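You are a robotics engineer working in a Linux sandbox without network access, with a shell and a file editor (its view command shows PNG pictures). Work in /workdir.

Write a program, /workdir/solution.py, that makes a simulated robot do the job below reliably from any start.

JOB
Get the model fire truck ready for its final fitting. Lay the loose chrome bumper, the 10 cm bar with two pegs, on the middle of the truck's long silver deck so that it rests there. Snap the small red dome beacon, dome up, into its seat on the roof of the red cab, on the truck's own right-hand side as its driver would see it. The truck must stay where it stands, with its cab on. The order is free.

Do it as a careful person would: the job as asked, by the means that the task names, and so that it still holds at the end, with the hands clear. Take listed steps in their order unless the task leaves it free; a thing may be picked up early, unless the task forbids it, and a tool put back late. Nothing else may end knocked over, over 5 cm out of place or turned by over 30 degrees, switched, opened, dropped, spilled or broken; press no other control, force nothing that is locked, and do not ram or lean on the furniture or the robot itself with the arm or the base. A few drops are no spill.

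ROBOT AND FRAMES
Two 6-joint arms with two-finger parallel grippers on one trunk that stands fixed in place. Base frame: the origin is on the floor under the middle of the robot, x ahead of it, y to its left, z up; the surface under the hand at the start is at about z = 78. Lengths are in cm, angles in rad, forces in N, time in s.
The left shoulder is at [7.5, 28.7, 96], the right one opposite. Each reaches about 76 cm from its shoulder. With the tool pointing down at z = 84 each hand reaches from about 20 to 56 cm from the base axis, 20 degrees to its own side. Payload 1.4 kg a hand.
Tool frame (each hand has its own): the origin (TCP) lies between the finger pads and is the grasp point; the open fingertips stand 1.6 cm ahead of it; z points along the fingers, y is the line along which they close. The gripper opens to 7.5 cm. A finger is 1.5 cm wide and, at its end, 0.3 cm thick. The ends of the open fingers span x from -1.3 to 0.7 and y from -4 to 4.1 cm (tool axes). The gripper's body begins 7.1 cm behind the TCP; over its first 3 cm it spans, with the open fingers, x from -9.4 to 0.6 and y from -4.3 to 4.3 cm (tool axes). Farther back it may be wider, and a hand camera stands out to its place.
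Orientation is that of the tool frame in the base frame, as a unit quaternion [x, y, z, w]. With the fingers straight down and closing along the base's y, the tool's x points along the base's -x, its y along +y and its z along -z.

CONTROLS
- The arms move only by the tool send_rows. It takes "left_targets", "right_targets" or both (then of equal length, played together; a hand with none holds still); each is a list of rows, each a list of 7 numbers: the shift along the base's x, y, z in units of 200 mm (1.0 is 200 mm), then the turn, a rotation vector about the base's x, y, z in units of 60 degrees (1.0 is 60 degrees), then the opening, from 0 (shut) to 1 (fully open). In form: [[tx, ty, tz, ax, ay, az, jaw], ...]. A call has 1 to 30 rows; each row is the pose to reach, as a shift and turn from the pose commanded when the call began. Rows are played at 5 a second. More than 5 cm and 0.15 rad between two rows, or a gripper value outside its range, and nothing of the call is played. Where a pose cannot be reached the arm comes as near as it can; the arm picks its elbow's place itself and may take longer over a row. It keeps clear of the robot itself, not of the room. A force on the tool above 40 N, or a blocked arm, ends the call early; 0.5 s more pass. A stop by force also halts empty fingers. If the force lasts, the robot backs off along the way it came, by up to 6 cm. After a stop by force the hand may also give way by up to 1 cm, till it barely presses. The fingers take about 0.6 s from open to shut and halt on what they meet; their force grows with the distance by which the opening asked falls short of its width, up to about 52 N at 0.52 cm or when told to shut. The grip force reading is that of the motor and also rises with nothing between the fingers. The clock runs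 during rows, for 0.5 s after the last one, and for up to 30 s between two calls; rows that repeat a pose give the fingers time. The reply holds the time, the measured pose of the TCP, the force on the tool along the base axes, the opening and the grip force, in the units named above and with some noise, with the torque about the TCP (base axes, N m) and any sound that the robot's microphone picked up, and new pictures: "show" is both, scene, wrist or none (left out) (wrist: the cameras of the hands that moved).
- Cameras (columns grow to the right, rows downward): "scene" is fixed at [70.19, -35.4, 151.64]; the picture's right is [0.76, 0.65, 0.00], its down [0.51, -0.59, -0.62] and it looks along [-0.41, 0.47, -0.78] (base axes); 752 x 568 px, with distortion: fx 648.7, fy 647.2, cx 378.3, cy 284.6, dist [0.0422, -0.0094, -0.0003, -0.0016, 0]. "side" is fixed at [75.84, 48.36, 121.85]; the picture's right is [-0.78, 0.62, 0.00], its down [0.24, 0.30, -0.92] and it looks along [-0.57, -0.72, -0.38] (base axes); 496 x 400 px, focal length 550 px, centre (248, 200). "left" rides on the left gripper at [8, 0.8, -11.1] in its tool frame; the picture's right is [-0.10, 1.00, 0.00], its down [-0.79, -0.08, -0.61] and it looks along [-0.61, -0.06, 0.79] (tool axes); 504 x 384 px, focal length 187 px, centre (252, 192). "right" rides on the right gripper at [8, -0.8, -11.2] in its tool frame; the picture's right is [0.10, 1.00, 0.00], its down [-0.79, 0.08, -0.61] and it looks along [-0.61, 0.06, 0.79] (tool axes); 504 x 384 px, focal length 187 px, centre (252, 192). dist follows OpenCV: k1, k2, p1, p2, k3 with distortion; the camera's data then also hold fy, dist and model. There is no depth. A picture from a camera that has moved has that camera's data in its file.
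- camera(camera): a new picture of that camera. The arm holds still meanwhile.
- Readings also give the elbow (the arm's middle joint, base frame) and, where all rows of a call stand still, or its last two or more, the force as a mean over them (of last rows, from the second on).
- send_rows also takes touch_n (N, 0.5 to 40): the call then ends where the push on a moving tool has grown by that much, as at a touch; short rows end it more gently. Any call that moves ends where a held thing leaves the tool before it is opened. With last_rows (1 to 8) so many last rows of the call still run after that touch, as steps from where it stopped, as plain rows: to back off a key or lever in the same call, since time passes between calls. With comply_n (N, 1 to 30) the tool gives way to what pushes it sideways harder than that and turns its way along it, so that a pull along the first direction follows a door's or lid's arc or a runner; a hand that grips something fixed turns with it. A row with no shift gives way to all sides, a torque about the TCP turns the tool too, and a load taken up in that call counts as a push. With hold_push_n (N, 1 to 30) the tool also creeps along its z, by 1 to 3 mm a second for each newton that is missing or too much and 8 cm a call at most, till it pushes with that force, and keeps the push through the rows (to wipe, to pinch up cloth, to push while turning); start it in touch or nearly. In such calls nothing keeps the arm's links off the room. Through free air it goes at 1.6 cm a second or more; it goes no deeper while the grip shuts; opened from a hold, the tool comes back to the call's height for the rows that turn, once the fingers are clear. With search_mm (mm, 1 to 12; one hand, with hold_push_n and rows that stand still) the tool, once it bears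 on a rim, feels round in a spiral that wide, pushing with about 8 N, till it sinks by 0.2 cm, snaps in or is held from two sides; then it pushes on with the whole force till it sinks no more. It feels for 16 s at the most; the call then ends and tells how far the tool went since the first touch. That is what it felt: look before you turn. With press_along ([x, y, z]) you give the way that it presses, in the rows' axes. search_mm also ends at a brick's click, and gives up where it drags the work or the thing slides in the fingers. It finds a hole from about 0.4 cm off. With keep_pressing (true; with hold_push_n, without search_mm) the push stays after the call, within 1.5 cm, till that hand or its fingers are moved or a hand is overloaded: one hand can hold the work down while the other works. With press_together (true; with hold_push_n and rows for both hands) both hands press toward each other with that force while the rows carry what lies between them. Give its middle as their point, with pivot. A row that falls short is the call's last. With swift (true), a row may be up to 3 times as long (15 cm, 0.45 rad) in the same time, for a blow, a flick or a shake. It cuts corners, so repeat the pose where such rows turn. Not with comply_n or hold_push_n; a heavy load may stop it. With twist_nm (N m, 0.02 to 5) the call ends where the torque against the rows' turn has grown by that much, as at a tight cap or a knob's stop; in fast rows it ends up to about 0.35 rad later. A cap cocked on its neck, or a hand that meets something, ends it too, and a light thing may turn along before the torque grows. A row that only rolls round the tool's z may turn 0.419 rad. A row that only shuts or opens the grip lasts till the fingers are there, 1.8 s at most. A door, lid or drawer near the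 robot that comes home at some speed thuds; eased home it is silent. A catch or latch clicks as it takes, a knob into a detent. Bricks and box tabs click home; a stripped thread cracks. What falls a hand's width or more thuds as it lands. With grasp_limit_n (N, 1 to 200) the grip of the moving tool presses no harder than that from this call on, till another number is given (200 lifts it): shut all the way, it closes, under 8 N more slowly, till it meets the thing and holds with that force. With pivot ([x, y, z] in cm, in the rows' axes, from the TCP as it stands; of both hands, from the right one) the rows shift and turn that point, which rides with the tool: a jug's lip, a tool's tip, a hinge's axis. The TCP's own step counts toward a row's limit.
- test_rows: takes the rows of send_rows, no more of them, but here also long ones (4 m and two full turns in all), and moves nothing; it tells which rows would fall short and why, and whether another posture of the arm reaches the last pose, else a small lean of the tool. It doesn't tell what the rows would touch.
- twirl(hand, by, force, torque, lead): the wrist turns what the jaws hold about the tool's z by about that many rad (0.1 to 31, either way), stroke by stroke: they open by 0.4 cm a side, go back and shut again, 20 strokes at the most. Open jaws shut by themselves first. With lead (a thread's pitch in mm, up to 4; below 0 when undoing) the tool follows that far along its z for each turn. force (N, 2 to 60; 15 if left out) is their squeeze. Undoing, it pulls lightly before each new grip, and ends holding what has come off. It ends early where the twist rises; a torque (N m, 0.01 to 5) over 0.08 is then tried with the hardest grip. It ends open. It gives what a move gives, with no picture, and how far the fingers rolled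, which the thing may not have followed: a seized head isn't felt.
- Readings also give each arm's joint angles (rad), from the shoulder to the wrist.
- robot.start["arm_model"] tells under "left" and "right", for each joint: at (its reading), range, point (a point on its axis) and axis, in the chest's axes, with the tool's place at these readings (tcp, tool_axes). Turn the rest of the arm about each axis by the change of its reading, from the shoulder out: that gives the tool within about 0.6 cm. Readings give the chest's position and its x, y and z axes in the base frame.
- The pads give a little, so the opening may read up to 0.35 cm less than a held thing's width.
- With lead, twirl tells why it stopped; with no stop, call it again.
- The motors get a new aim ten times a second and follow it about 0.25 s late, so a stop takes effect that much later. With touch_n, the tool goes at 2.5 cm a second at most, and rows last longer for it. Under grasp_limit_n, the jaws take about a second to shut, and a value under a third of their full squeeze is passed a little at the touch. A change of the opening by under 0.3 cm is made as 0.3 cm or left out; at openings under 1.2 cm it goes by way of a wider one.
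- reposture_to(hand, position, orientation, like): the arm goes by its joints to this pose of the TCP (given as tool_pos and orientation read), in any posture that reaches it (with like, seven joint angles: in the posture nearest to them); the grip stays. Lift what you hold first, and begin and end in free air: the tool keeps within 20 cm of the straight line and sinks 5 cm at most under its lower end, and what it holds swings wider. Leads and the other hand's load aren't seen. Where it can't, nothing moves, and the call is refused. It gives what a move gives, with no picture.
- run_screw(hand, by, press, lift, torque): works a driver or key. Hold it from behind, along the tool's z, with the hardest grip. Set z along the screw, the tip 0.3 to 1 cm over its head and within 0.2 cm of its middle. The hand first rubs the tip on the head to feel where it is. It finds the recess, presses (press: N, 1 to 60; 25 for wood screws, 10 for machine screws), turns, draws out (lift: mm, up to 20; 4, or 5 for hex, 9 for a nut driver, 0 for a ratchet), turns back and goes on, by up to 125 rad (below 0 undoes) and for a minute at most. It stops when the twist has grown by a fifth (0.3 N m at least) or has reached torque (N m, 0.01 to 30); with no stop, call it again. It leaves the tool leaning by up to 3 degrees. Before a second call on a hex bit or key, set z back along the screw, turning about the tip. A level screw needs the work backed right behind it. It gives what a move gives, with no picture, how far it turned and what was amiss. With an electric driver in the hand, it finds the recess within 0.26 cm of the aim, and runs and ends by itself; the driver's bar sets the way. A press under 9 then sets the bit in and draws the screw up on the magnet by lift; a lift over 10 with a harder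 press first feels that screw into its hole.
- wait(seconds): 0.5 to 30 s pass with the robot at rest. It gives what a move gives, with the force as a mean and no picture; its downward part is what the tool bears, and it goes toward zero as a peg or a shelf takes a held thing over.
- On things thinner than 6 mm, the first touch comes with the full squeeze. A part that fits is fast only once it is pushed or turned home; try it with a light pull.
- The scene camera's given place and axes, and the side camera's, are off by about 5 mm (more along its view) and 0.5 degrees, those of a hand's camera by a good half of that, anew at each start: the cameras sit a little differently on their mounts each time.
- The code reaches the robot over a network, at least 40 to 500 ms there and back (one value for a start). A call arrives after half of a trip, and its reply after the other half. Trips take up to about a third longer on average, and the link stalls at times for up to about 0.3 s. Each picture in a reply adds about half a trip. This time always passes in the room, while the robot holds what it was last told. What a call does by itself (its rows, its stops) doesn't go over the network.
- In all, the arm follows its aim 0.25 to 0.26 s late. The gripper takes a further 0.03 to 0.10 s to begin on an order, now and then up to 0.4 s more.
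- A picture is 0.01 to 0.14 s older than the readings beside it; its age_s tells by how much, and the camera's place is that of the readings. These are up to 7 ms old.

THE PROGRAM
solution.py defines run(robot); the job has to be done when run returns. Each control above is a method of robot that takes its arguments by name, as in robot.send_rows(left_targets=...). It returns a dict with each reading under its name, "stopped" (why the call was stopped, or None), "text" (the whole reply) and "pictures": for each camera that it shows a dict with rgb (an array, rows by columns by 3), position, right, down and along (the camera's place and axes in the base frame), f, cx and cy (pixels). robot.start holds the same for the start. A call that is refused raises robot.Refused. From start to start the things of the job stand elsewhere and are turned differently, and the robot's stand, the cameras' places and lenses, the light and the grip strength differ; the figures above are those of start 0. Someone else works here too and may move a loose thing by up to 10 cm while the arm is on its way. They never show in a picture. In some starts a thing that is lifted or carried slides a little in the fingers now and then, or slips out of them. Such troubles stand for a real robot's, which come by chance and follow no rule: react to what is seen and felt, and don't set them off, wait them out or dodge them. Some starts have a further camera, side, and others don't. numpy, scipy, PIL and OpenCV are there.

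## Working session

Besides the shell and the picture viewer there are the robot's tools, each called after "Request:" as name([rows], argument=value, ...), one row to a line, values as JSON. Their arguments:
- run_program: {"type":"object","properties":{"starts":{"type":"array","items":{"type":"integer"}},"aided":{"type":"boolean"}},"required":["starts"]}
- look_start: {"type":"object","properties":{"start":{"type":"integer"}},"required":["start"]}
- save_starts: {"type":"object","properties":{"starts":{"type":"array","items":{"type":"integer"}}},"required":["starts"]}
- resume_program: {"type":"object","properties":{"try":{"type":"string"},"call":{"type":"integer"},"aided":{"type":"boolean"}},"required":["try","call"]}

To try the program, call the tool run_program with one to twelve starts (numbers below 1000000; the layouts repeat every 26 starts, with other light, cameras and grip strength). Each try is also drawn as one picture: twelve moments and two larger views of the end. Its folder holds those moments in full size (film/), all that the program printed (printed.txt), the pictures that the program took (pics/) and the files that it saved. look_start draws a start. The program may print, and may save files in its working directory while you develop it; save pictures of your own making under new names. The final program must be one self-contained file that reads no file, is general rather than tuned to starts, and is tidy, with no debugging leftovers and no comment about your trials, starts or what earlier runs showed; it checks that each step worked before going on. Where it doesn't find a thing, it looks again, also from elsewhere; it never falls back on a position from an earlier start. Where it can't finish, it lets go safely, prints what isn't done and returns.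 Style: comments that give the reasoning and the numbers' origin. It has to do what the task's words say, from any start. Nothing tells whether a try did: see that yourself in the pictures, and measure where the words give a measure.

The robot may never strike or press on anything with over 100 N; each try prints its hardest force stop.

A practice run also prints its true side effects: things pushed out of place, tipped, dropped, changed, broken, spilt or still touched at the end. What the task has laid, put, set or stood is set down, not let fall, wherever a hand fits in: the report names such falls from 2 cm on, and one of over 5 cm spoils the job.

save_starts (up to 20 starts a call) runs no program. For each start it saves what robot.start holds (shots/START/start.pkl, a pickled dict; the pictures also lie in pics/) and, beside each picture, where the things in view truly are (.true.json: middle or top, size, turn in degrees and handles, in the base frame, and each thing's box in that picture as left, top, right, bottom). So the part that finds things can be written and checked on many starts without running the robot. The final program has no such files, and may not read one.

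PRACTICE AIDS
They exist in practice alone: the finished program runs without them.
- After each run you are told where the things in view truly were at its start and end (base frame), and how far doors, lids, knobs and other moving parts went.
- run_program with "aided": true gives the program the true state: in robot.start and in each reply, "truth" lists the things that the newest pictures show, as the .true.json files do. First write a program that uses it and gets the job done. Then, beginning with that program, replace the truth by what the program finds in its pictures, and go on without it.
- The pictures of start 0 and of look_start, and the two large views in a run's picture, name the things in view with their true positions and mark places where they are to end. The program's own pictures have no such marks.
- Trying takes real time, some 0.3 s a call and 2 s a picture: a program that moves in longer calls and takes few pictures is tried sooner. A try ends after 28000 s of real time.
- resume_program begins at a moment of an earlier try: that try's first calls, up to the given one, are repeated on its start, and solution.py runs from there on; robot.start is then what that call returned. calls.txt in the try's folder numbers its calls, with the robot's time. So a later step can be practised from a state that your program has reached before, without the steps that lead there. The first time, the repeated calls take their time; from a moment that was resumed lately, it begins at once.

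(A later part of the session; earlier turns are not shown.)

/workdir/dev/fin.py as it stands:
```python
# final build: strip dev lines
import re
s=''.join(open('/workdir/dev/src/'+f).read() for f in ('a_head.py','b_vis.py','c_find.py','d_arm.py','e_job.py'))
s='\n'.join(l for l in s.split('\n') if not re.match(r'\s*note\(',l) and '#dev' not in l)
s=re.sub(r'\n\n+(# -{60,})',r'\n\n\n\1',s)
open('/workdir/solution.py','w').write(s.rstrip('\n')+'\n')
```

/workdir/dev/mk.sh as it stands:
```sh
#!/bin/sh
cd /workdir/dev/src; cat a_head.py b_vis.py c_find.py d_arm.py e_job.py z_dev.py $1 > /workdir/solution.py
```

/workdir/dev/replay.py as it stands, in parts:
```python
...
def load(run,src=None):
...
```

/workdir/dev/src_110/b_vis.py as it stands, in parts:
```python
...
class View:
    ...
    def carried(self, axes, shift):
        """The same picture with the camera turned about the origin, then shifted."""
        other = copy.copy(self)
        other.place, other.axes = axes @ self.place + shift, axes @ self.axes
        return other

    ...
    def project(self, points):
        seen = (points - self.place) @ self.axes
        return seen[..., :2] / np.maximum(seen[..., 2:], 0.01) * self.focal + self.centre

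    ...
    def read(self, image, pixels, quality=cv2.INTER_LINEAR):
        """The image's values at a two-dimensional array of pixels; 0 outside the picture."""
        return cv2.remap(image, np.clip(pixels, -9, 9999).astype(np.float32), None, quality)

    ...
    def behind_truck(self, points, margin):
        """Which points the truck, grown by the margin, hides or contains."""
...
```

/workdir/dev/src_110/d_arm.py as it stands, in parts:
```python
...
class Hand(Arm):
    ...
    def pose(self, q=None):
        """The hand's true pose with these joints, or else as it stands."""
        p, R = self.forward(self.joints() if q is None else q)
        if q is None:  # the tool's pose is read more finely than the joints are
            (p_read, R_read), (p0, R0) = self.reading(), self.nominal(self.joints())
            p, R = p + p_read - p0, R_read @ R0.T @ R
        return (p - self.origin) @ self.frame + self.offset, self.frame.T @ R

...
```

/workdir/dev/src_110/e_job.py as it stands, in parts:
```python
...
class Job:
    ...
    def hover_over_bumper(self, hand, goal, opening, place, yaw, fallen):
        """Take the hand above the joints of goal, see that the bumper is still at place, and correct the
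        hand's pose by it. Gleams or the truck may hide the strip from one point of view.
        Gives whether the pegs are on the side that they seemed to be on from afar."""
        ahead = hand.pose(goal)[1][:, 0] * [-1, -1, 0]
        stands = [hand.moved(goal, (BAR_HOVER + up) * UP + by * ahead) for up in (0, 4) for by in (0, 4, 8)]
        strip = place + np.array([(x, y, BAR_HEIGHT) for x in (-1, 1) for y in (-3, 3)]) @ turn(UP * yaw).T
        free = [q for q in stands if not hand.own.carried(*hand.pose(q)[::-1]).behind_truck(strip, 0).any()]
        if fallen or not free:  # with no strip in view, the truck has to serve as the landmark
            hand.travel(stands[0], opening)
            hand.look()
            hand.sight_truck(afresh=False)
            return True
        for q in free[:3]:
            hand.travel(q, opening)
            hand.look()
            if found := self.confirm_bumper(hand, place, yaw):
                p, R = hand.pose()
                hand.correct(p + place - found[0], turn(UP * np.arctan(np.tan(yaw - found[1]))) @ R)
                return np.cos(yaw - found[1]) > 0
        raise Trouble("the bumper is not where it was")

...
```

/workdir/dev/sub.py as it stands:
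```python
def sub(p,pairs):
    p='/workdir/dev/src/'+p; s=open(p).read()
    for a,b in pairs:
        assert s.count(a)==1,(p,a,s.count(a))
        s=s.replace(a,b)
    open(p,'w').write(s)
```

View /workdir/dev/m.png

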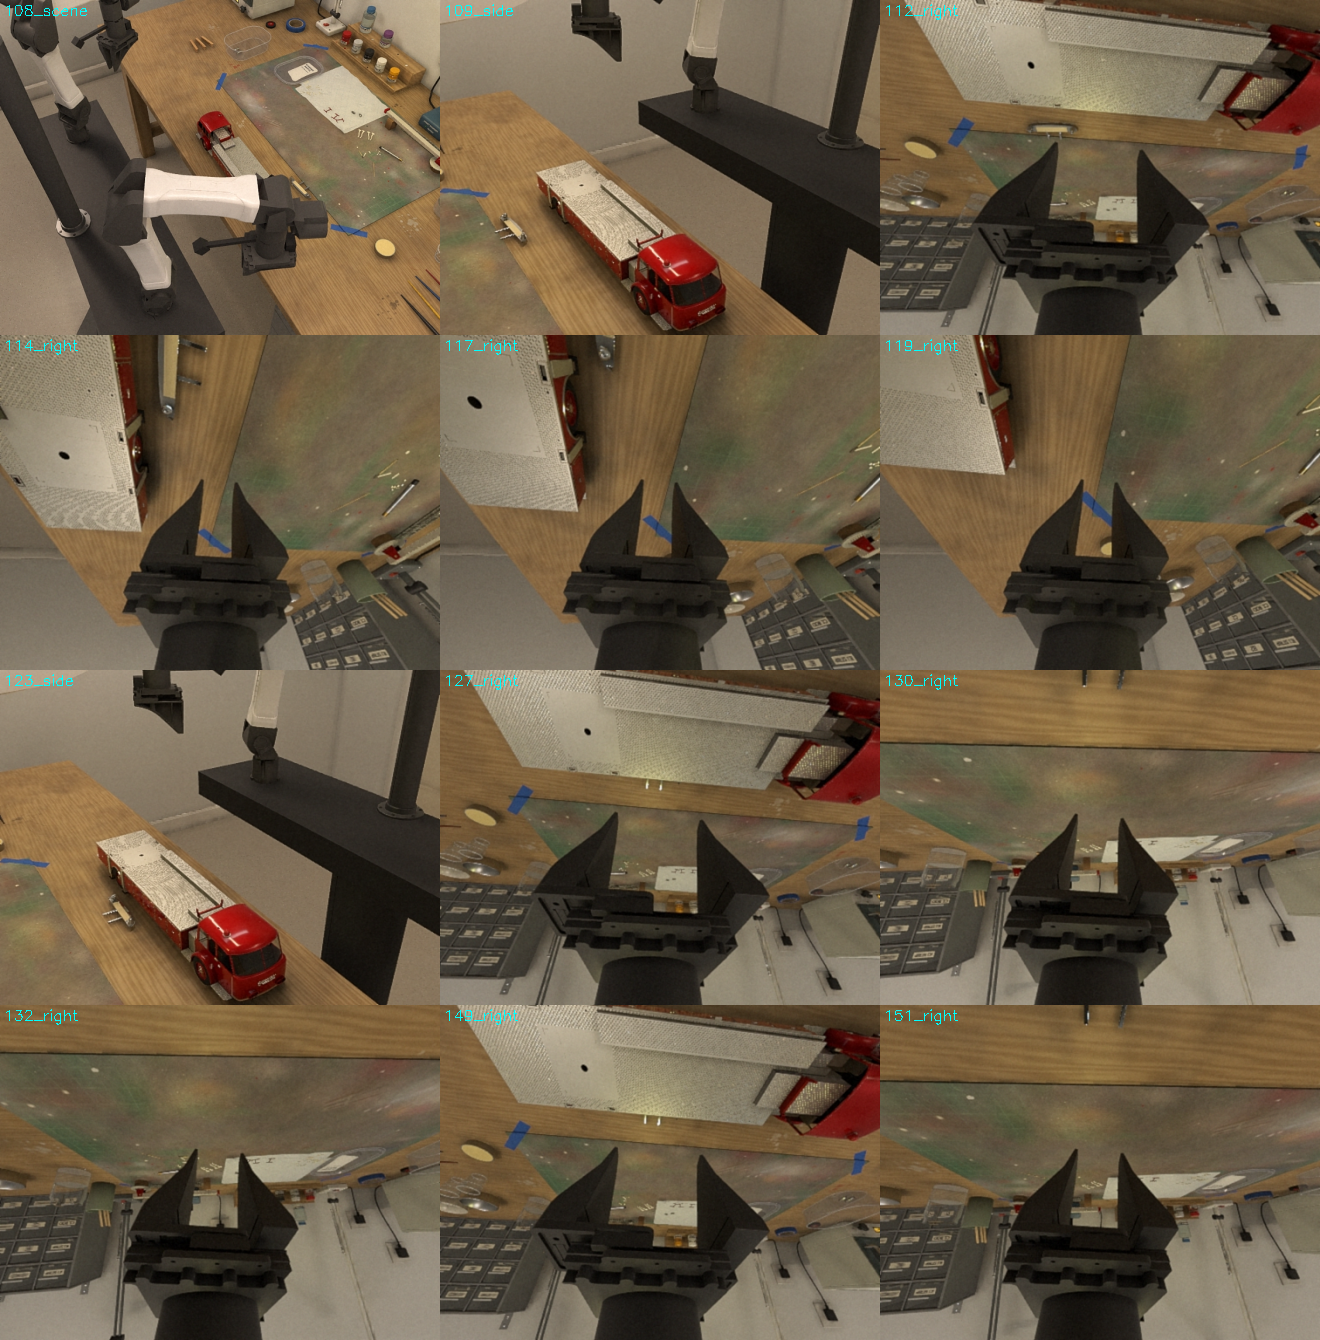

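```bash
cd /workdir/dev; python3 - <<'E'
from sub import sub
sub('e_job.py',[("""        free = [q for q in stands if not hand.own.carried(*hand.pose(q)[::-1]).behind_truck(strip, 0).any()]
""","""
        def shows_strip(q):
            view = hand.own.carried(*hand.pose(q)[::-1])
            framed = np.abs(view.project(strip) - view.centre) < view.centre - 20  # px, for the hand's error
            return framed.all() and not view.behind_truck(strip, 0).any()

        free = list(filter(shows_strip, stands))
""")])
E
./mk.sh; cat rep2.sh
```

```text
#!/bin/sh
# one compact line per stage
for d in /workdir/runs/$1_*; do f=$d/notes.txt; echo "== $(basename $d) homing $(grep -c home_in $f) taps $(grep -c ' tap ' $f) rocks $(grep -c ' rock ' $f) | $(grep 'plan left' $f | head -1 | sed 's/.*left//; s/ \[.*//') $(grep 'closed <' $f | sed 's/.*\] t/t/; s/ y.*> / w/; s/ \[.*//' | tr '\n' ' ') | $(grep -E 'plan (right|left) \([0-9.]* \(' $f | tail -1 | sed 's/.*plan//') $(grep 'closed bumper' $f | sed 's/.*closed bumper/w/; s/\[.*\] t/t/' | tr '\n' ' ') | $(grep -E 'final' $f | tail -1| sed 's/.* bu/bu/')"; grep -E "TROUBLE" $f | sed 's/<[lr] dp[^R]*dR\[[^]]*\]//; s/  */ /g' | cut -c1-190; done
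```

Request:
run_program(starts=[1035,1031], aided=true)

```text
start 1035: the program ran to its end; ended at 441 s after 211 calls; force stops 0; side effects: none; picture: runs/112_start1035/film.png
truly, at the start (base frame, cm): chrome bumper middle [58.5, -15.2, 79.3], turned 5.0 degrees; truck deck top [45.2, -3.8, 83.8], turned -90.0 degrees; truck cab middle [45.0, 14.8, 83.8], turned -90.0 degrees; boom rest middle [45.0, 7.4, 85.1], turned -90.0 degrees; front left wheel middle [40.8, 12.5, 80.1], turned to -0.0 degrees (shut 0.0, open 360.0); model fire truck middle [44.9, -2.9, 82.1], turned -90.0 degrees; front right wheel middle [49.2, 12.5, 80.1], turned to -0.0 degrees (shut 0.0, open 360.0); rear left wheel middle [41.5, -15.4, 80.1], turned to -0.0 degrees (shut 0.0, open 360.0); roof beacon middle [57.0, 12.0, 78.6], turned -90.0 degrees; rear right wheel middle [48.4, -15.4, 80.1], turned to -0.0 degrees (shut 0.0, open 360.0); wax tin middle [65.5, -43.0, 78.7], turned -90.0 degrees; dusting brush middle [60.7, -63.4, 78.5], turned -89.0 degrees
truly, at the end (base frame, cm): chrome bumper middle [45.2, -4.0, 85.0], turned 0.0 degrees; truck deck top [45.2, -4.0, 83.8], turned -90.0 degrees; truck cab middle [45.0, 14.6, 83.8], turned -90.0 degrees; rear left wheel middle [41.6, -15.6, 80.1], turned to 5.7 degrees (shut 0.0, open 360.0); front left wheel middle [40.8, 12.3, 80.1], turned to 5.4 degrees (shut 0.0, open 360.0); rear right wheel middle [48.5, -15.6, 80.1], turned to 5.7 degrees (shut 0.0, open 360.0); roof beacon middle [40.7, -10.2, 78.5], turned 146.0 degrees; boom rest middle [45.0, 7.2, 85.1], turned -90.0 degrees; front right wheel middle [49.2, 12.3, 80.1], turned to 5.4 degrees (shut 0.0, open 360.0)
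truly, parts that move: front left wheel turns from 0 (shut) to 360 (open) degrees: -0 at the start, -0 to 5.4 on the way, 5.4 at the end; front right wheel turns from 0 (shut) to 360 (open) degrees: -0 at the start, -0 to 5.4 on the way, 5.4 at the end; rear left wheel turns from 0 (shut) to 360 (open) degrees: -0 at the start, -0 to 5.7 on the way, 5.7 at the end; rear right wheel turns from 0 (shut) to 360 (open) degrees: -0 at the start, -0 to 5.7 on the way, 5.7 at the end; magnifier head turns from -15 (shut) to 60 (open) degrees: -0 at the start, -0 to -0 on the way, -0 at the end
   #117 heard: thud
   #117 stopped in row 7 (left hand): the held thing left the tool; the commanded pose is now the measured one
Setback: the left arm was stopped: stopped in row 7 (left hand): the held thing left the tool; the commanded pose is now the measured one
Setback: the beacon is not to be seen
Setback: the beacon is not to be seen
Setback: the beacon is not to be seen
Setback: the beacon is not to be seen
Setback: the beacon is not to be seen
Not done: the beacon is not in its seat
Setback: the bumper has been moved

start 1031: the program ran to its end; ended at 416 s after 223 calls; force stops 0; side effects: none; picture: runs/112_start1031/film.png
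truly, at the start (base frame, cm): chrome bumper middle [62.8, -12.3, 79.2], turned 173.0 degrees; truck deck top [50.2, -3.8, 83.8], turned -90.0 degrees; truck cab middle [50.0, 14.8, 83.8], turned -90.0 degrees; front left wheel middle [45.8, 12.5, 80.1], turned to -0.0 degrees (shut 0.0, open 360.0); boom rest middle [50.0, 7.3, 85.1], turned -90.0 degrees; model fire truck middle [49.9, -2.9, 82.1], turned -90.0 degrees; front right wheel middle [54.2, 12.5, 80.1], turned to -0.0 degrees (shut 0.0, open 360.0); roof beacon middle [62.0, 12.0, 78.6], turned -90.0 degrees; rear left wheel middle [46.5, -15.4, 80.1], turned to -0.0 degrees (shut 0.0, open 360.0)
truly, at the end (base frame, cm): chrome bumper middle [50.1, -3.5, 85.0], turned -179.0 degrees; truck deck top [50.2, -3.2, 83.8], turned -90.0 degrees; truck cab middle [49.9, 15.5, 83.8], turned -88.0 degrees; roof beacon middle [52.5, 15.9, 87.7], turned -66.0 degrees; rear left wheel middle [46.6, -14.8, 80.1], turned to -16.8 degrees (shut 0.0, open 360.0); front left wheel middle [45.8, 13.1, 80.1], turned to -16.9 degrees (shut 0.0, open 360.0); boom rest middle [50.0, 8.0, 85.1], turned -90.0 degrees; front right wheel middle [54.2, 13.1, 80.1], turned to -17.0 degrees (shut 0.0, open 360.0)
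truly, parts that move: front left wheel turns from 0 (shut) to 360 (open) degrees: -0 at the start, -17.6 to -0 on the way, -16.9 at the end; front right wheel turns from 0 (shut) to 360 (open) degrees: -0 at the start, -17.7 to -0 on the way, -17 at the end; rear left wheel turns from 0 (shut) to 360 (open) degrees: -0 at the start, -16.8 to -0 on the way, -16.8 at the end; magnifier head turns from -15 (shut) to 60 (open) degrees: -0 at the start, -0 to -0 on the way, -0 at the end; boom extension slides from 0 (shut) to 150 (open) mm: 0 at the start, 0 to 0 on the way, 0 at the end; boom turns from 0 (shut) to 45 (open) degrees: 0 at the start, 0 to 0 on the way, 0 at the end; rear right wheel turns from 0 (shut) to 360 (open) degrees: -5.7 at the start, -5.7 to -5.7 on the way, -5.7 at the end
   #178 heard: snap
```

```bash
cd /workdir; grep -vE "home_in|track" runs/112_start1035/notes.txt | cut -c1-190 | head -70; echo; grep -vE "home_in|track" runs/112_start1031/notes.txt | cut -c1-190 | tail -32
```

```text
#3 truck [45.69 15.58  0.  ] -0.00 
#4 sight beacon 0.26 [11.9 -2.9 78.8] 
#6 lookout <r dp[1.16 1.11 0.01] dR[1.5 1.2 0.9] be[12.  -2.8 78.6] t0 y-90> 
#9 touch <r dp[1.16 1.11 0.01] dR[1.5 1.2 0.9] be[12.  -2.7 78.6] t0 y-90> 0.90 0.01 
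#11 lookout <l dp[0.51 1.4  0.27] dR[-0.1  0.5  5. ] be[12.  -2.7 78.6] t0 y-90> 
#11 sight beacon 0.15 [12.4 -2.9 78.8] 
#11 plan left (27.12 -55 30) [12.4 -2.9 78.8] 
#13 sight beacon 0.34 [12.  -2.7 78.8] 
#13 hover <l dp[0.51 1.4  0.27] dR[-0.1  0.5  5. ] be[12.  -2.7 78.6] t0 y-90> 
#17 touch <l dp[0.51 1.4  0.27] dR[-0.1  0.5  5. ] be[12.  -2.8 78.6] t0 y-90> 0.90 0.40 
#22 touch <l dp[ 0.51  1.4  -0.12] dR[-0.1  0.5  5. ] be[12.  -2.8 78.6] t0 y-90> 0.90 -0.01 
#75   rehearsed [ 0.04 -0.02 -0.03] <l dp[ 0.51  1.4  -0.11] dR[-0.1  0.5  5. ] be[12.  -2.8 78.6] t0 y-90> 
#110   rehearsed [ 0.01  0.04 -0.01] <l dp[ 0.51  1.4  -0.1 ] dR[-0.1  0.5  5. ] be[12.  -2.8 78.6] t0 y-90> 
#111 before close <l dp[ 0.51  1.4  -0.1 ] dR[-0.1  0.5  5. ] be[12.  -2.8 78.6] t0 y-90> [0.56 0.   1.5 ] 39 [-0.01  0.01  0.03] 
#112 squeeze 0.65 6.6 
#113 squeeze 0.57 58.9 
#114 closed <l dp[ 0.51  1.4  -0.1 ] dR[-0.1  0.5  5. ] be[12.  -2.8 78.6] t1 y-90> 0.57 [0.03 0.02 0.02] 
#116 lifted <l dp[ 0.51  1.4  -0.1 ] dR[-0.1  0.5  5. ] be[12.2 -2.8 81.6] t1 y-90> 0.57 [ 0.7  -0.08  1.43] 
#117 TROUBLE seat_beacon the left arm was stopped: stopped in row 7 (left hand): the held thing left the tool; the commanded pose is now the measured one <l dp[ 0.51  1.4  -0.1 ] dR[-0.1  0.
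#124 sight beacon 0 None 
#126 lookout <l dp[0.62 1.44 0.25] dR[0.1 0.4 5. ] be[ -4.3 -25.   78.5] t105 y146> 
#127 sight beacon 0.08 [18.1 15.7 78.8] 
#129 lookout <r dp[ 1.35  0.92 -0.02] dR[1.6 0.8 0.9] be[ -4.3 -25.   78.5] t105 y146> 
#130 sight beacon 0 None 
#131 sight beacon 0 None 
#131 TROUBLE seat_beacon the beacon is not to be seen <l dp[0.62 1.44 0.25] dR[0.1 0.4 5. ] be[ -4.3 -25.   78.5] t105 y146(old)> bu[ 13.5 -30.   79.3] t2 y5 
#133 lookout <l dp[0.62 1.37 0.24] dR[0.1 0.5 5. ] be[ -4.3 -25.   78.5] t105 y146(old)> 
#134 sight beacon 0.08 [18.1 15.7 78.8] 
#136 lookout <r dp[ 1.44  0.94 -0.04] dR[1.7 0.7 0.9] be[ -4.3 -25.   78.5] t105 y146(old)> 
#137 sight beacon 0 None 
#138 sight beacon 0 None 
#139 sight beacon 0 None 
#139 TROUBLE seat_beacon the beacon is not to be seen <l dp[0.62 1.37 0.24] dR[0.1 0.5 5. ] be[ -4.3 -25.   78.5] t105 y146(old)> bu[ 13.5 -30.   79.3] t2 y5 
#141 lookout <r dp[ 1.41  0.87 -0.02] dR[1.7 0.7 0.9] be[ -4.3 -25.   78.5] t105 y146(old)> 
#142 sight beacon 0 None 
#143 sight beacon 0 None 
#144 sight beacon 0 None 
#146 lookout <l dp[0.66 1.43 0.27] dR[0.2 0.4 5. ] be[ -4.3 -25.   78.5] t105 y146(old)> 
#147 sight beacon 0.08 [18.1 15.8 78.8] 
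#147 TROUBLE seat_beacon the beacon is not to be seen <l dp[0.66 1.43 0.27] dR[0.2 0.4 5. ] be[ -4.3 -25.   78.5] t105 y146(old)> bu[ 13.5 -30.   79.3] t2 y5 
#148 sight beacon 0 None 
#149 sight beacon 0 None 
#151 lookout <l dp[0.97 1.39 0.18] dR[0.6 0.3 5. ] be[ -4.3 -25.   78.5] t105 y146(old)> 
#152 sight beacon 0.07 [17.9 15.6 78.8] 
#154 lookout <r dp[ 1.48  0.97 -0.02] dR[1.8 0.7 0.9] be[ -4.3 -25.   78.5] t105 y146(old)> 
#155 sight beacon 0 None 
#155 TROUBLE seat_beacon the beacon is not to be seen <l dp[0.97 1.39 0.18] dR[0.6 0.3 5. ] be[ -4.3 -25.   78.5] t105 y146(old)> bu[ 13.5 -30.   79.3] t2 y5 
#156 sight beacon 0 None 
#158 lookout <l dp[0.7  1.45 0.32] dR[0.3 0.4 5. ] be[ -4.3 -25.   78.5] t105 y146(old)> 
#159 sight beacon 0.08 [18.1 15.8 78.8] 
#161 lookout <r dp[ 1.43  0.96 -0.02] dR[1.8 0.8 0.9] be[ -4.3 -25.   78.5] t105 y146(old)> 
#162 sight beacon 0 None 
#163 sight beacon 0 None 
#163 TROUBLE seat_beacon the beacon is not to be seen <l dp[0.7  1.45 0.32] dR[0.3 0.4 5. ] be[ -4.3 -25.   78.5] t105 y146(old)> bu[ 13.5 -30.   79.3] t2 y5 
#165 lookout <l dp[0.78 1.41 0.29] dR[0.4 0.4 5. ] be[ -4.3 -25.   78.5] t105 y146(old)> 
#166 sight bumper 0.18 [ -3.6  -10.22  83.8 ] None bu[ 13.5 -30.   79.3] t2 y5
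#168 lookout <r dp[1.42 0.9  0.02] dR[1.7 0.7 0.8] be[ -4.3 -25.   78.5] t105 y146(old)> 
#169 sight bumper 0.62 [ 12.59 -30.07  78.  ] ([ 12.6  -30.05  78.  ] 0.08) bu[ 13.5 -30.   79.3] t2 y5
#173 lookout <r dp[ 1.35  0.89 -0.03] dR[1.6 0.7 0.9] be[ -4.3 -25.   78.5] t105 y146(old)> 
#173 sight bumper 0.65 [ 12.59 -30.05  78.  ] ([ 12.6  -30.07  78.  ] 0.07) bu[ 13.5 -30.   79.3] t2 y5
#173 plan right (38.47 (-90 10 (-0.15 0 0) 2.80 0) 0 4 4) 
#175 sight bumper 0.81 [  8.   -24.27  77.5 ] ([  8.04 -23.94  77.58] 0.05) bu[  8.6 -23.5  79.2] t0 y3
#175 TROUBLE lay_bumper the bumper has been moved <l dp[0.78 1.41 0.29] dR[0.4 0.4 5. ] be[ -4.3 -25.   78.5] t105 y146(old)> bu[  8.6 -23.5  79.2] t0 y3 
#179 lookout <r dp[1.41 0.88 0.03] dR[1.7 0.6 0.8] be[ -4.3 -25.   78.5] t105 y146(old)> 
#180 sight bumper 0.23 [ -3.55 -10.85  83.8 ] None bu[  8.5 -23.4  79.2] t0 y3
#181 sight bumper 0.25 [ -3.59 -10.85  83.8 ] None bu[  8.5 -23.4  79.2] t0 y3
#182 sight bumper 0.71 [  7.79 -23.19  78.  ] ([  7.8 -23.4  78. ] 0.05) bu[  8.5 -23.4  79.2] t0 y3
#186 lookout <r dp[ 1.4   0.92 -0.  ] dR[1.7 0.8 1. ] be[ -4.3 -25.   78.5] t105 y146(old)> 
#186 sight bumper 0.04 [ 13.4 -21.   78. ] None bu[  8.5 -23.4  79.2] t0 y3
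#186 plan right (48.25 (0 10 (2.00 0 0) 3.90 8) 0 16 0) 

#78   rehearsed [ 0.03 -0.05 -0.01] <l dp[-0.22 -0.11 -0.19] dR[ 0.7 -1.3 -1.8] be[12.  -3.  78.6] t0 y-90> 
#103   rehearsed [ 0.    0.04 -0.03] <l dp[-0.22 -0.11 -0.19] dR[ 0.7 -1.3 -1.8] be[12.  -3.  78.6] t0 y-90> 
#154   rehearsed [-0.02  0.03 -0.05] <l dp[-0.22 -0.11 -0.18] dR[ 0.7 -1.3 -1.8] be[12.  -3.  78.6] t0 y-90> 
#155 before close <l dp[-0.22 -0.11 -0.18] dR[ 0.7 -1.3 -1.8] be[12.  -3.  78.6] t0 y-90> [ 0.56 -0.    1.52] 53 [-0.    0.02  0.04] 
#156 squeeze 0.59 42.1 
#157 squeeze 0.59 42.2 
#158 closed <l dp[-0.22 -0.11 -0.18] dR[ 0.7 -1.3 -1.8] be[12.  -3.  78.6] t0 y-90> 0.59 [-0.01  0.   -0.01] 
#160 lifted <l dp[-0.22 -0.11 -0.18] dR[ 0.7 -1.3 -1.8] be[12.4 -3.1 81.8] t2 y-90> 0.59 [0.51 0.03 1.56] 
#162 over seat <l dp[-0.35 -0.34 -0.13] dR[ 0.7 -1.3 -1.8] be[ 2.2  0.1 90.7] t2 y-66> 0.59 
#173 tap 0 [ 0.08 -0.04 -0.01] 0.01 [0. 0.] <l dp[-0.2  -0.47 -0.02] dR[ 0.7 -1.3 -1.8] be[ 2.6  0.5 87.9] t1 y-66> 0.59 
#176   pull 1.30 0.57 0.38 
#179 tap 1 [ 0.06 -0.06 -0.17] -0.16 [0. 0.] <l dp[-0.16 -0.48 -0.03] dR[ 0.7 -1.3 -1.8] be[ 2.6  0.4 87.7] t1 y-66> 0.59 
#181 opened <l dp[-0.16 -0.48 -0.03] dR[ 0.7 -1.3 -1.8] be[ 2.6  0.4 87.7] t0 y-66> True 
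#184 released <l dp[-0.16 -0.48 -0.03] dR[ 0.7 -1.3 -1.8] be[ 2.6  0.4 87.7] t0 y-66> True 
#189 sight bumper 0.85 [ 13.72 -27.45  78.  ] ([ 13.64 -27.43  78.  ] 3.01) bu[ 12.9 -27.4  79.2] t0 y173
#193 lookout <r dp[-0.39 -1.16  0.06] dR[ 0.7 -0.   4.8] be[ 2.6  0.4 87.7] t0 y-66> 
#193 sight bumper 0.68 [ 13.84 -27.46  78.  ] ([ 13.7  -27.47  78.  ] 3.02) bu[ 12.9 -27.4  79.2] t0 y173
#193 plan right (79.53 (90 10 (-0.15 0 0) 2.80 0) 0 -20 12) 
#196 sight bumper 0.13 [ 13.1  -19.07  79.  ] None bu[ 12.9 -27.4  79.2] t0 y173
#198 sight bumper 0.91 [ 13.5  -27.44  78.  ] ([ 13.52 -27.39  77.69] 3.01) bu[ 12.9 -27.4  79.2] t0 y173
#203 touch <r dp[-0.   -1.29  0.07] dR[ 0.9 -0.2  4.1] be[ 2.6  0.4 87.7] t0 y-66> 0.90 0.00 
#206 closed bumper 1.39 [-0.23 -0.    2.09] bu[ 12.8 -27.4  79.3] t2 y170
#208 lifted bumper 1.39 bu[ 13.  -27.4  80. ] t2 y170
#210 over deck 1.39 <r dp[-0.03 -1.29  0.09] dR[ 0.9 -0.2  4.1] be[ 2.6  0.4 87.7] t0 y-66> 
#212 touch <r dp[-0.03 -1.29  0.09] dR[ 0.9 -0.2  4.1] be[ 2.6  0.5 87.7] t0 y-66> 0.90 0.41 
#214 down bumper 1.39 bu[  0.4 -19.   85.5] t10 y-178
#219 sight bumper 0.36 [33.47 -9.25 78.  ] None bu[  0.2 -19.   85. ] t0 y-179
#220 sight bumper 0.23 [ 13.44 -47.93  78.  ] None bu[  0.2 -19.   85. ] t0 y-179
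#222 lookout <l dp[-0.34 -0.83 -0.04] dR[ 0.4 -1.2 -2. ] be[ 2.6  0.4 87.7] t0 y-66> 
#223 sight bumper 0.32 [  0.8 -18.8  83.8] ([  0.9  -18.93  83.79] 3.16) bu[  0.2 -19.   85. ] t0 y-179
#223 final [  0.89 -18.91  83.8 ] 3.16 False bu[  0.2 -19.   85. ] t0 y-179
#223 cpu 21.42 
```

```bash
cd /workdir; python3 - <<'E'
import glob,re
rows=[]
for d in sorted(glob.glob('runs/*_start*')):
    n=int(d.split('/')[1][:3])
    if n<76: continue
    try: L=open(d+'/notes.txt').read().split('\n')
    except: continue
    for i,l in enumerate(L):
        if ' lifted <' in l:
            bc=[x for x in L[:i] if 'before close' in x]
            if not bc: continue
            pl=[x for x in L[:i] if 'plan left (' in x and '[' in x]
            sq=[x.split('squeeze')[1] for x in L[max(0,i-4):i] if 'squeeze' in x]
            nxt=[x for x in L[i+1:] if 'TROUBLE seat' in x or 'released' in x][:1]
            res='ok' if nxt and 'released' in nxt[0] else (nxt[0].split('seat_beacon')[1][:70] if nxt else '?')
            taps=sum(' tap ' in x for x in L[i:])
            print(d[5:], pl[-1].split('left')[1].split(')')[0].split()[-1] if pl else '', re.sub(r'\s+',' ',bc[-1].split('> ')[1].split(']')[0]), '|',re.sub(r'\s+',' ',l.split('] t')[1]), sq[-1:] ,taps,res)
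E
```

```text
076_start130 21 [ 0.38 -0. 1.59 | 1 y-90> 0.61 [0.47 0.01 1.55]  [] 1 ok
077_start131 30 [ 0.36 -0. 1.55 | 2 y-90> 0.58 [0.61 0.01 1.41]  [] 12 ok
077_start132 21 [0.41 0. 1.55 | 2 y-89> 0.59 [0.48 0. 1.52]  [] 3 ok
077_start137 30 [ 0.42 -0. 1.54 | 2 y-89> 0.61 [0.5 0.03 1.49]  [] 5 ok
077_start138 27 [0.43 0. 1.52 | 1 y-90> 0.59 [ 0.46 -0.02 1.51]  [] 2 ok
077_start139 18 [ 0.3 -0. 1.48 | 69 y-42> 0.82 [0.05 0.11 1.56]  [] 6  the left arm was stopped: stopped in row 1 (left hand): the held thin
077_start140 30 [ 0.42 -0. 1.52 | 3 y-90> 0.59 [0.43 0.01 1.51]  [] 8 ok
077_start141 12 [ 0.35 -0. 1.49 | 1 y-91> 0.62 [0.4 0.02 1.48]  [] 2 ok
077_start142 30 [ 0.34 -0. 1.56 | 3 y-90> 0.57 [0.45 0.01 1.5 ]  [] 8 ok
078_start106 21 [ 0.39 -0. 1.52 | 3 y-90> 0.63 [ 0.47 -0.05 1.49]  [] 0 ?
078_start110 30 [0.49 0. 1.52 | 2 y-90> 0.59 [0.49 0. 1.53]  [] 0 ?
078_start120 30 [ 0.46 -0. 1.56 | 1 y-89> 0.59 [0.59 0.01 1.48]  [] 0 ?
078_start121 33 [ 0.39 -0. 1.62 | 3 y-90> 0.59 [ 0.54 -0.06 1.52]  [] 0 ?
078_start139 15 [ 0.41 -0. 1.48 | 1 y-90> 0.6 [0.34 0.01 1.49]  [] 0 ?
082_start143 24 [ 0.42 -0. 1.56 | 1 y-90> 0.63 [ 0.47 -0.03 1.54]  [] 1 ok
082_start144 30 [ 0.43 -0. 1.6  | 1 y-89> 0.59 [ 0.41 -0.03 1.62]  [] 1 ok
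082_start145 30 [ 0.44 -0. 1.59 | 1 y-90> 0.59 [0.42 0.04 1.6 ]  [] 46 ok
082_start146 30 [0.44 0. 1.61 | 2 y-89> 0.58 [ 0.58 -0.03 1.53]  [] 8 ok
082_start147 33 [ 0.47 -0. 1.59 | 1 y-90> 0.6 [0.47 0.02 1.59]  [] 5 ok
082_start148 21 [0.36 0. 1.57 | 7 y-96> 0.6 [0.49 0.01 1.52]  [] 10 ok
082_start149 24 [0.38 0. 1.58 | 1 y-90> 0.61 [0.44 0. 1.55]  [] 1 ok
082_start151 27 [0.43 0. 1.6  | 3 y-91> 0.6 [ 0.42 -0.03 1.6 ]  [] 2 ok
082_start152 30 [ 0.41 -0. 1.62 | 2 y-90> 0.59 [0.45 0. 1.6 ]  [] 53 ok
091_start146 30 [0.59 0. 1.52 | 3 y-91> 0.59 [ 0.52 -0.05 1.56]  [] 2 ok
091_start150 30 [ 0.53 -0. 1.5  | 3 y-90> 0.6 [ 0.44 -0.01 1.56]  [] 6 ok
091_start153 27 [0.52 0. 1.58 | 3 y-90> 0.58 [0.45 0.02 1.62]  [] 5 ok
091_start154 15 [0.34 0. 1.6  | 1 y-90> 0.61 [0.33 0. 1.6 ]  [] 1 ok
091_start155 24 [0.57 0. 1.55 | 0 y-89> 0.6 [ 0.63 -0.02 1.52]  [] 6 ok
091_start156 27 [ 0.5 -0. 1.57 | 2 y-91> 0.59 [0.52 0.01 1.56]  [] 1 ok
091_start157 30 [0.45 0. 1.52 | 3 y-90> 0.58 [ 0.46 -0.02 1.51]  [] 1 ok
091_start158 21 [ 0.51 -0. 1.54 | 5 y-90> 0.59 [ 0.46 -0.01 1.56]  [] 4 ok
091_start159 21 [ 0.4 -0. 1.53 | 3 y-89> 0.6 [ 0.41 -0.03 1.53]  [] 1 ok
091_start160 30 [0.46 0. 1.54 | 1 y-90> 0.59 [0.49 0.02 1.52]  [] 22 ok
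092_start161 15 [ 0.38 -0. 1.6  | 2 y-90> 0.59 [ 0.39 -0.03 1.59]  [] 3 ok
092_start173 33 [0.47 0. 1.52 | 1 y-90> 0.59 [ 0.77 -0.05 1.33]  [] 19 ok
097_start1022 30 [ 0.6 -0. 1.52 | 2 y-90> 0.59 [ 0.59 -0.06 1.52]  [] 3 ok
097_start174 18 [ 0.44 -0. 1.59 | 3 y-90> 0.59 [0.44 0.02 1.59]  [] 27 ok
097_start175 24 [0.49 0. 1.5  | 1 y-89> 0.6 [ 0.46 -0.01 1.51]  [] 4 ok
097_start176 30 [ 0.52 -0. 1.54 | 5 y-90> 0.61 [ 0.58 -0.02 1.5 ]  [] 1 ok
097_start177 27 [0.53 0. 1.49 | 1 y-90> 0.6 [ 0.61 -0.03 1.45]  [] 1 ok
097_start178 30 [0.58 0. 1.55 | 1 y-90> 0.6 [0.6 0.02 1.54]  [] 1 ok
097_start179 27 [0.5 0. 1.51 | 2 y-90> 0.6 [ 0.61 -0.01 1.45]  [] 2 ok
097_start180 18 [ 0.37 -0. 1.55 | 3 y-91> 0.6 [ 0.41 -0.02 1.54]  [] 2 ok
097_start181 24 [0.52 0. 1.53 | 2 y-90> 0.6 [ 0.56 -0. 1.51]  [] 4 ok
097_start182 27 [ 0.58 -0. 1.51 | 4 y-96> 0.6 [ 0.56 -0.03 1.51]  [] 1 ok
097_start183 30 [ 0.53 -0. 1.55 | 2 y-89> 0.6 [0.56 0.04 1.53]  [] 1 ok
097_start199 33 [ 0.53 -0. 1.53 | 2 y-90> 0.59 [0.49 0. 1.56]  [] 1 ok
098_start179 27 [ 0.53 -0. 1.56 | 4 y-90> 0.6 [0.53 0.04 1.56]  [] 2 ok
098_start184 21 [ 0.45 -0. 1.52 | 3 y-90> 0.61 [0.44 0.03 1.53]  [] 1 ok
098_start185 21 [0.37 0. 1.61 | 1 y-90> 0.59 [ 0.37 -0.01 1.61]  [] 2 ok
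098_start186 30 [ 0.46 -0. 1.52 | 1 y-90> 0.6 [ 0.46 -0.03 1.52]  [] 1 ok
098_start187 18 [ 0.36 -0. 1.62 | 5 y-90> 0.61 [ 0.41 -0.01 1.6 ]  [] 35 ok
098_start188 30 [0.56 0. 1.52 | 1 y-90> 0.6 [ 0.57 -0.01 1.51]  [] 2 ok
098_start189 30 [ 0.45 -0. 1.53 | 2 y-90> 0.61 [ 0.48 -0.02 1.51]  [] 1 ok
098_start190 27 [0.52 0. 1.46 | 1 y-90> 0.59 [0.5 0.01 1.47]  [] 1 ok
098_start191 12 [0.32 0. 1.52 | 1 y-90> 0.6 [ 0.4 -0.05 1.5 ]  [] 3 ok
098_start193 12 [ 0.32 -0. 1.61 | 4 y-90> 0.6 [ 0.35 -0.02 1.6 ]  [] 44 ok
098_start225 33 [ 0.47 -0. 1.53 | 2 y-90> 0.6 [0.53 0.01 1.49]  [] 1 ok
099_start189 30 [ 0.45 -0. 1.53 | 2 y-90> 0.61 [ 0.48 -0.02 1.51]  [] 1 ok
100_start189 30 [ 0.45 -0. 1.53 | 2 y-90> 0.61 [ 0.48 -0.02 1.51]  [] 1 ok
101_start189 30 [ 0.45 -0. 1.53 | 2 y-90> 0.61 [ 0.48 -0.02 1.51]  [] 1 ok
103_start186 30 [0.48 0. 1.47 | 2 y-90> 0.6 [0.47 0. 1.47]  [] 1 ok
103_start189 27 [0.51 0. 1.52 | 2 y-90> 0.61 [ 0.47 -0.04 1.54]  [] 3 ok
103_start192 33 [0.47 0. 1.5  | 1 y-90> 0.59 [0.57 0. 1.43]  [] 1 ok
103_start194 30 [ 0.54 -0. 1.47 | 3 y-90> 0.59 [0.56 0.02 1.46]  [] 4 ok
103_start195 21 [ 0.38 -0. 1.56 | 2 y-89> 0.59 [ 0.53 -0.01 1.51]  [] 3 ok
103_start196 30 [ 0.51 -0. 1.56 | 3 y-90> 0.58 [0.56 0.03 1.53]  [] 70 ok
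103_start197 30 [0.55 0. 1.49 | 1 y-90> 0.59 [ 0.51 -0. 1.51]  [] 1 ok
103_start198 30 [0.53 0. 1.54 | 1 y-90> 0.59 [ 0.56 -0.02 1.52]  [] 1 ok
103_start203 27 [ 0.53 -0. 1.54 | 4 y-91> 0.61 [0.56 0. 1.52]  [] 2 ok
103_start206 15 [ 0.33 -0. 1.5  | 4 y-90> 0.62 [0.37 0. 1.49]  [] 1 ok
103_start207 27 [ 0.54 -0. 1.56 | 3 y-90> 0.59 [0.58 0.03 1.54]  [] 1 ok
110_start189 27 [ 0.54 -0. 1.55 | 1 y-90> 0.61 [ 0.57 -0.01 1.53]  [' 0.61 37.1 '] 2 ok
110_start205 27 [0.48 0. 1.48 | 3 y-85> 0.59 [ 0.55 -0.02 1.44]  [' 0.59 54.0 '] 1 ok
110_start220 30 [0.53 0. 1.51 | 2 y-90> 0.65 [0.51 0.03 1.52]  [' 0.65 20.7 '] 5 ok
110_start221 21 [0.45 0. 1.52 | 2 y-90> 0.64 [ 0.43 -0.02 1.53]  [' 0.64 26.2 '] 4 ok
110_start222 30 [ 0.47 -0. 1.49 | 3 y-90> 0.63 [ 0.5 -0.02 1.47]  [' 0.63 28.4 '] 3 ok
110_start223 30 [ 0.44 -0. 1.54 | 1 y-90> 0.6 [ 0.56 -0.03 1.47]  [' 0.6 56.4 '] 3 ok
110_start224 30 [ 0.53 -0. 1.51 | 2 y-91> 0.58 [ 0.54 -0.03 1.51]  [' 0.6 57.8 '] 2 ok
110_start226 21 [0.42 0. 1.57 | 5 y-90> 0.63 [ 0.42 -0.02 1.56]  [' 0.63 43.8 '] 82 ok
110_start228 30 [0.55 0. 1.5  | 1 y-90> 0.62 [ 0.49 -0.01 1.53]  [' 0.62 37.2 '] 3 ok
110_start229 27 [ 0.48 -0. 1.49 | 1 y-92> 0.6 [0.49 0.01 1.49]  [' 0.6 58.5 '] 2 ok
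110_start231 30 [0.51 0. 1.52 | 1 y-90> 0.62 [ 0.65 -0.05 1.44]  [' 0.62 33.1 '] 1 ok
110_start241 30 [0.52 0. 1.51 | 1 y-90> 0.59 [0.57 0.02 1.48]  [' 0.59 42.1 '] 1 ok
112_start1031 33 [ 0.56 -0. 1.52 | 2 y-90> 0.59 [0.51 0.03 1.56]  [' 0.59 42.2 '] 2 ok
112_start1035 30 [0.56 0. 1.5  | 1 y-90> 0.57 [ 0.7 -0.08 1.43]  [' 0.57 58.9 '] 0  the left arm was stopped: stopped in row 7 (left hand): the held thin
```

```bash
cd /workdir/dev; python3 - <<'E'
import pickle,cv2,numpy as np
L=pickle.load(open('/workdir/runs/112_start1035/log.pkl','rb'))
ims=[]
for n in (110,111,114,116):
    c,s=L[n-1]
    if not s['pictures']: print(n,c); continue
    im=cv2.imdecode(list(s['pictures'].values())[0]['rgb'],1)[150:195,225:285]
    ims.append(cv2.putText(cv2.resize(im,(420,315),interpolation=cv2.INTER_CUBIC),str(n),(3,15),0,.5,(255,255,0)))
cv2.imwrite('m.png',np.hstack(ims)[...,::-1])
for n in range(111,119):
    c,s=L[n-1]; print(n,c,s['time_s'],s['left_tool_pos'],s['left_gripper_width'],s['left_grasp_force'],s['left_wrist_force'])
E
```

```text
110 send_rows
111 camera 171.5 [56.85, 12.09, 80.5] 1.59 0.1 [-3.7, 1.1, 0.3]
112 send_rows 173.7 [56.88, 12.11, 80.52] 0.65 6.6 [-0.4, 0.3, 0.1]
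113 send_rows 175.1 [56.88, 12.11, 80.52] 0.57 58.9 [0.3, 0.4, 0.2]
114 camera 175.1 [56.88, 12.11, 80.52] 0.57 58.9 [0.3, 0.4, 0.2]
115 send_rows 177.1 [57.05, 12.14, 83.6] 0.57 59.0 [-2.8, 0.5, -0.4]
116 camera 177.1 [57.05, 12.14, 83.6] 0.57 59.0 [-2.8, 0.5, -0.4]
117 send_rows 179.8 [50.12, 14.35, 92.88] 0.0 44.9 [-0.7, 0.4, -0.7]
118 send_rows 181.6 [50.12, 14.35, 92.88] 1.4 0.0 [0.6, -0.3, -0.2]
```

View /workdir/dev/m.png

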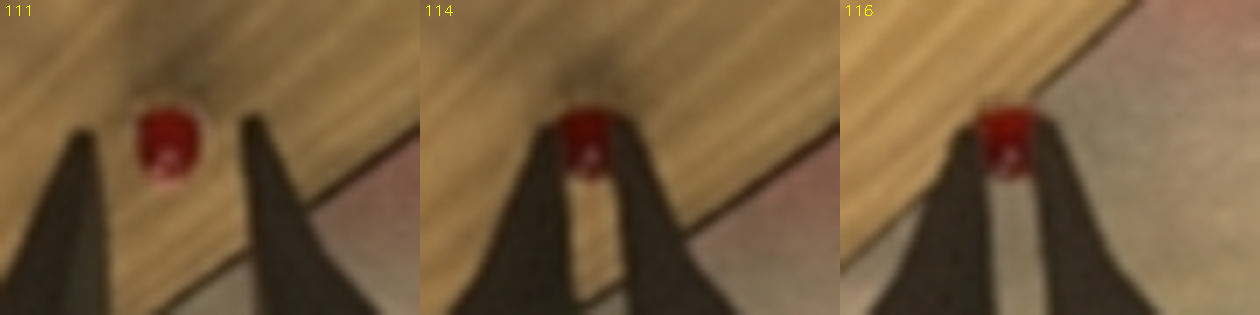

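```bash
cd /workdir/runs/111_start1031; tail -22 calls.txt | tr '\n' ';'; ls pics | grep png | tail -12 | tr '\n' ' '; cd pics; python3 -c "
import cv2,numpy as np,glob
fs=sorted(glob.glob('*.png'))[-6:]
ims=[cv2.putText(cv2.resize(cv2.imread(f),(500,380),interpolation=cv2.INTER_AREA),f,(3,15),0,.5,(255,255,0)) for f in fs]
cv2.imwrite('/workdir/dev/m.png',np.vstack([np.hstack(ims[i:i+3]) for i in range(0,6,3)]))"
```

```text
95 184.6 s send_rows;96 187.3 s send_rows;97 187.7 s camera;98 189.6 s send_rows;99 191.3 s send_rows;100 195.8 s send_rows;101 196.2 s camera;102 198.9 s send_rows;103 201.4 s send_rows;104 204.7 s send_rows;105 205.9 s send_rows;106 207.2 s send_rows;107 209.7 s send_rows;108 211.8 s send_rows;109 213.7 s send_rows;110 220.2 s send_rows;111 220.5 s camera;112 222.1 s camera;113 223.5 s camera;114 230.5 s send_rows;115 230.9 s camera;116 236.7 s send_rows;105_side.png 108_right.png 111_right.png 113_right.png 115_right.png 118_right.png 121_right.png 126_right.png 138_scene.png 139_side.png 140_side.png 142_left.png 
```

View /workdir/dev/m.png

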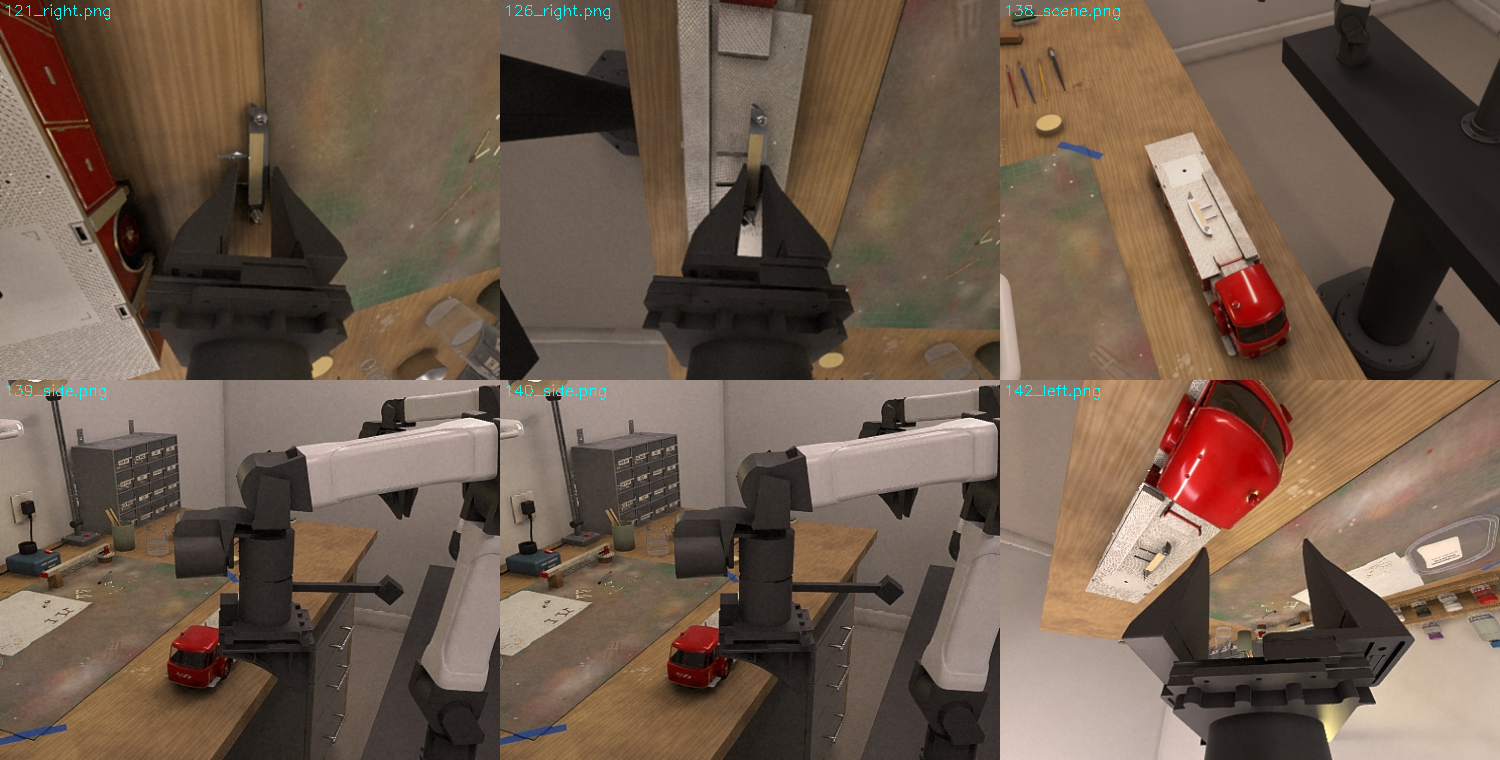

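```bash
cd /workdir/dev; cp -r src src_112; python3 fin.py; cd ..; python3 -m py_compile solution.py && echo ok; awk 'length>120' solution.py | wc -l; grep -nE "note\(|_truth|#dev|truth|open\(|pickle" solution.py; cp solution.py dev/final_112.py; diff dev/final_110.py solution.py
```

```text
ok
0
1456c1456,1462
<         free = [q for q in stands if not hand.own.carried(*hand.pose(q)[::-1]).behind_truck(strip, 0).any()]
---
> 
>         def shows_strip(q):
>             view = hand.own.carried(*hand.pose(q)[::-1])
>             framed = np.abs(view.project(strip) - view.centre) < view.centre - 20  # px, for the hand's error
>             return framed.all() and not view.behind_truck(strip, 0).any()
> 
>         free = list(filter(shows_strip, stands))
```

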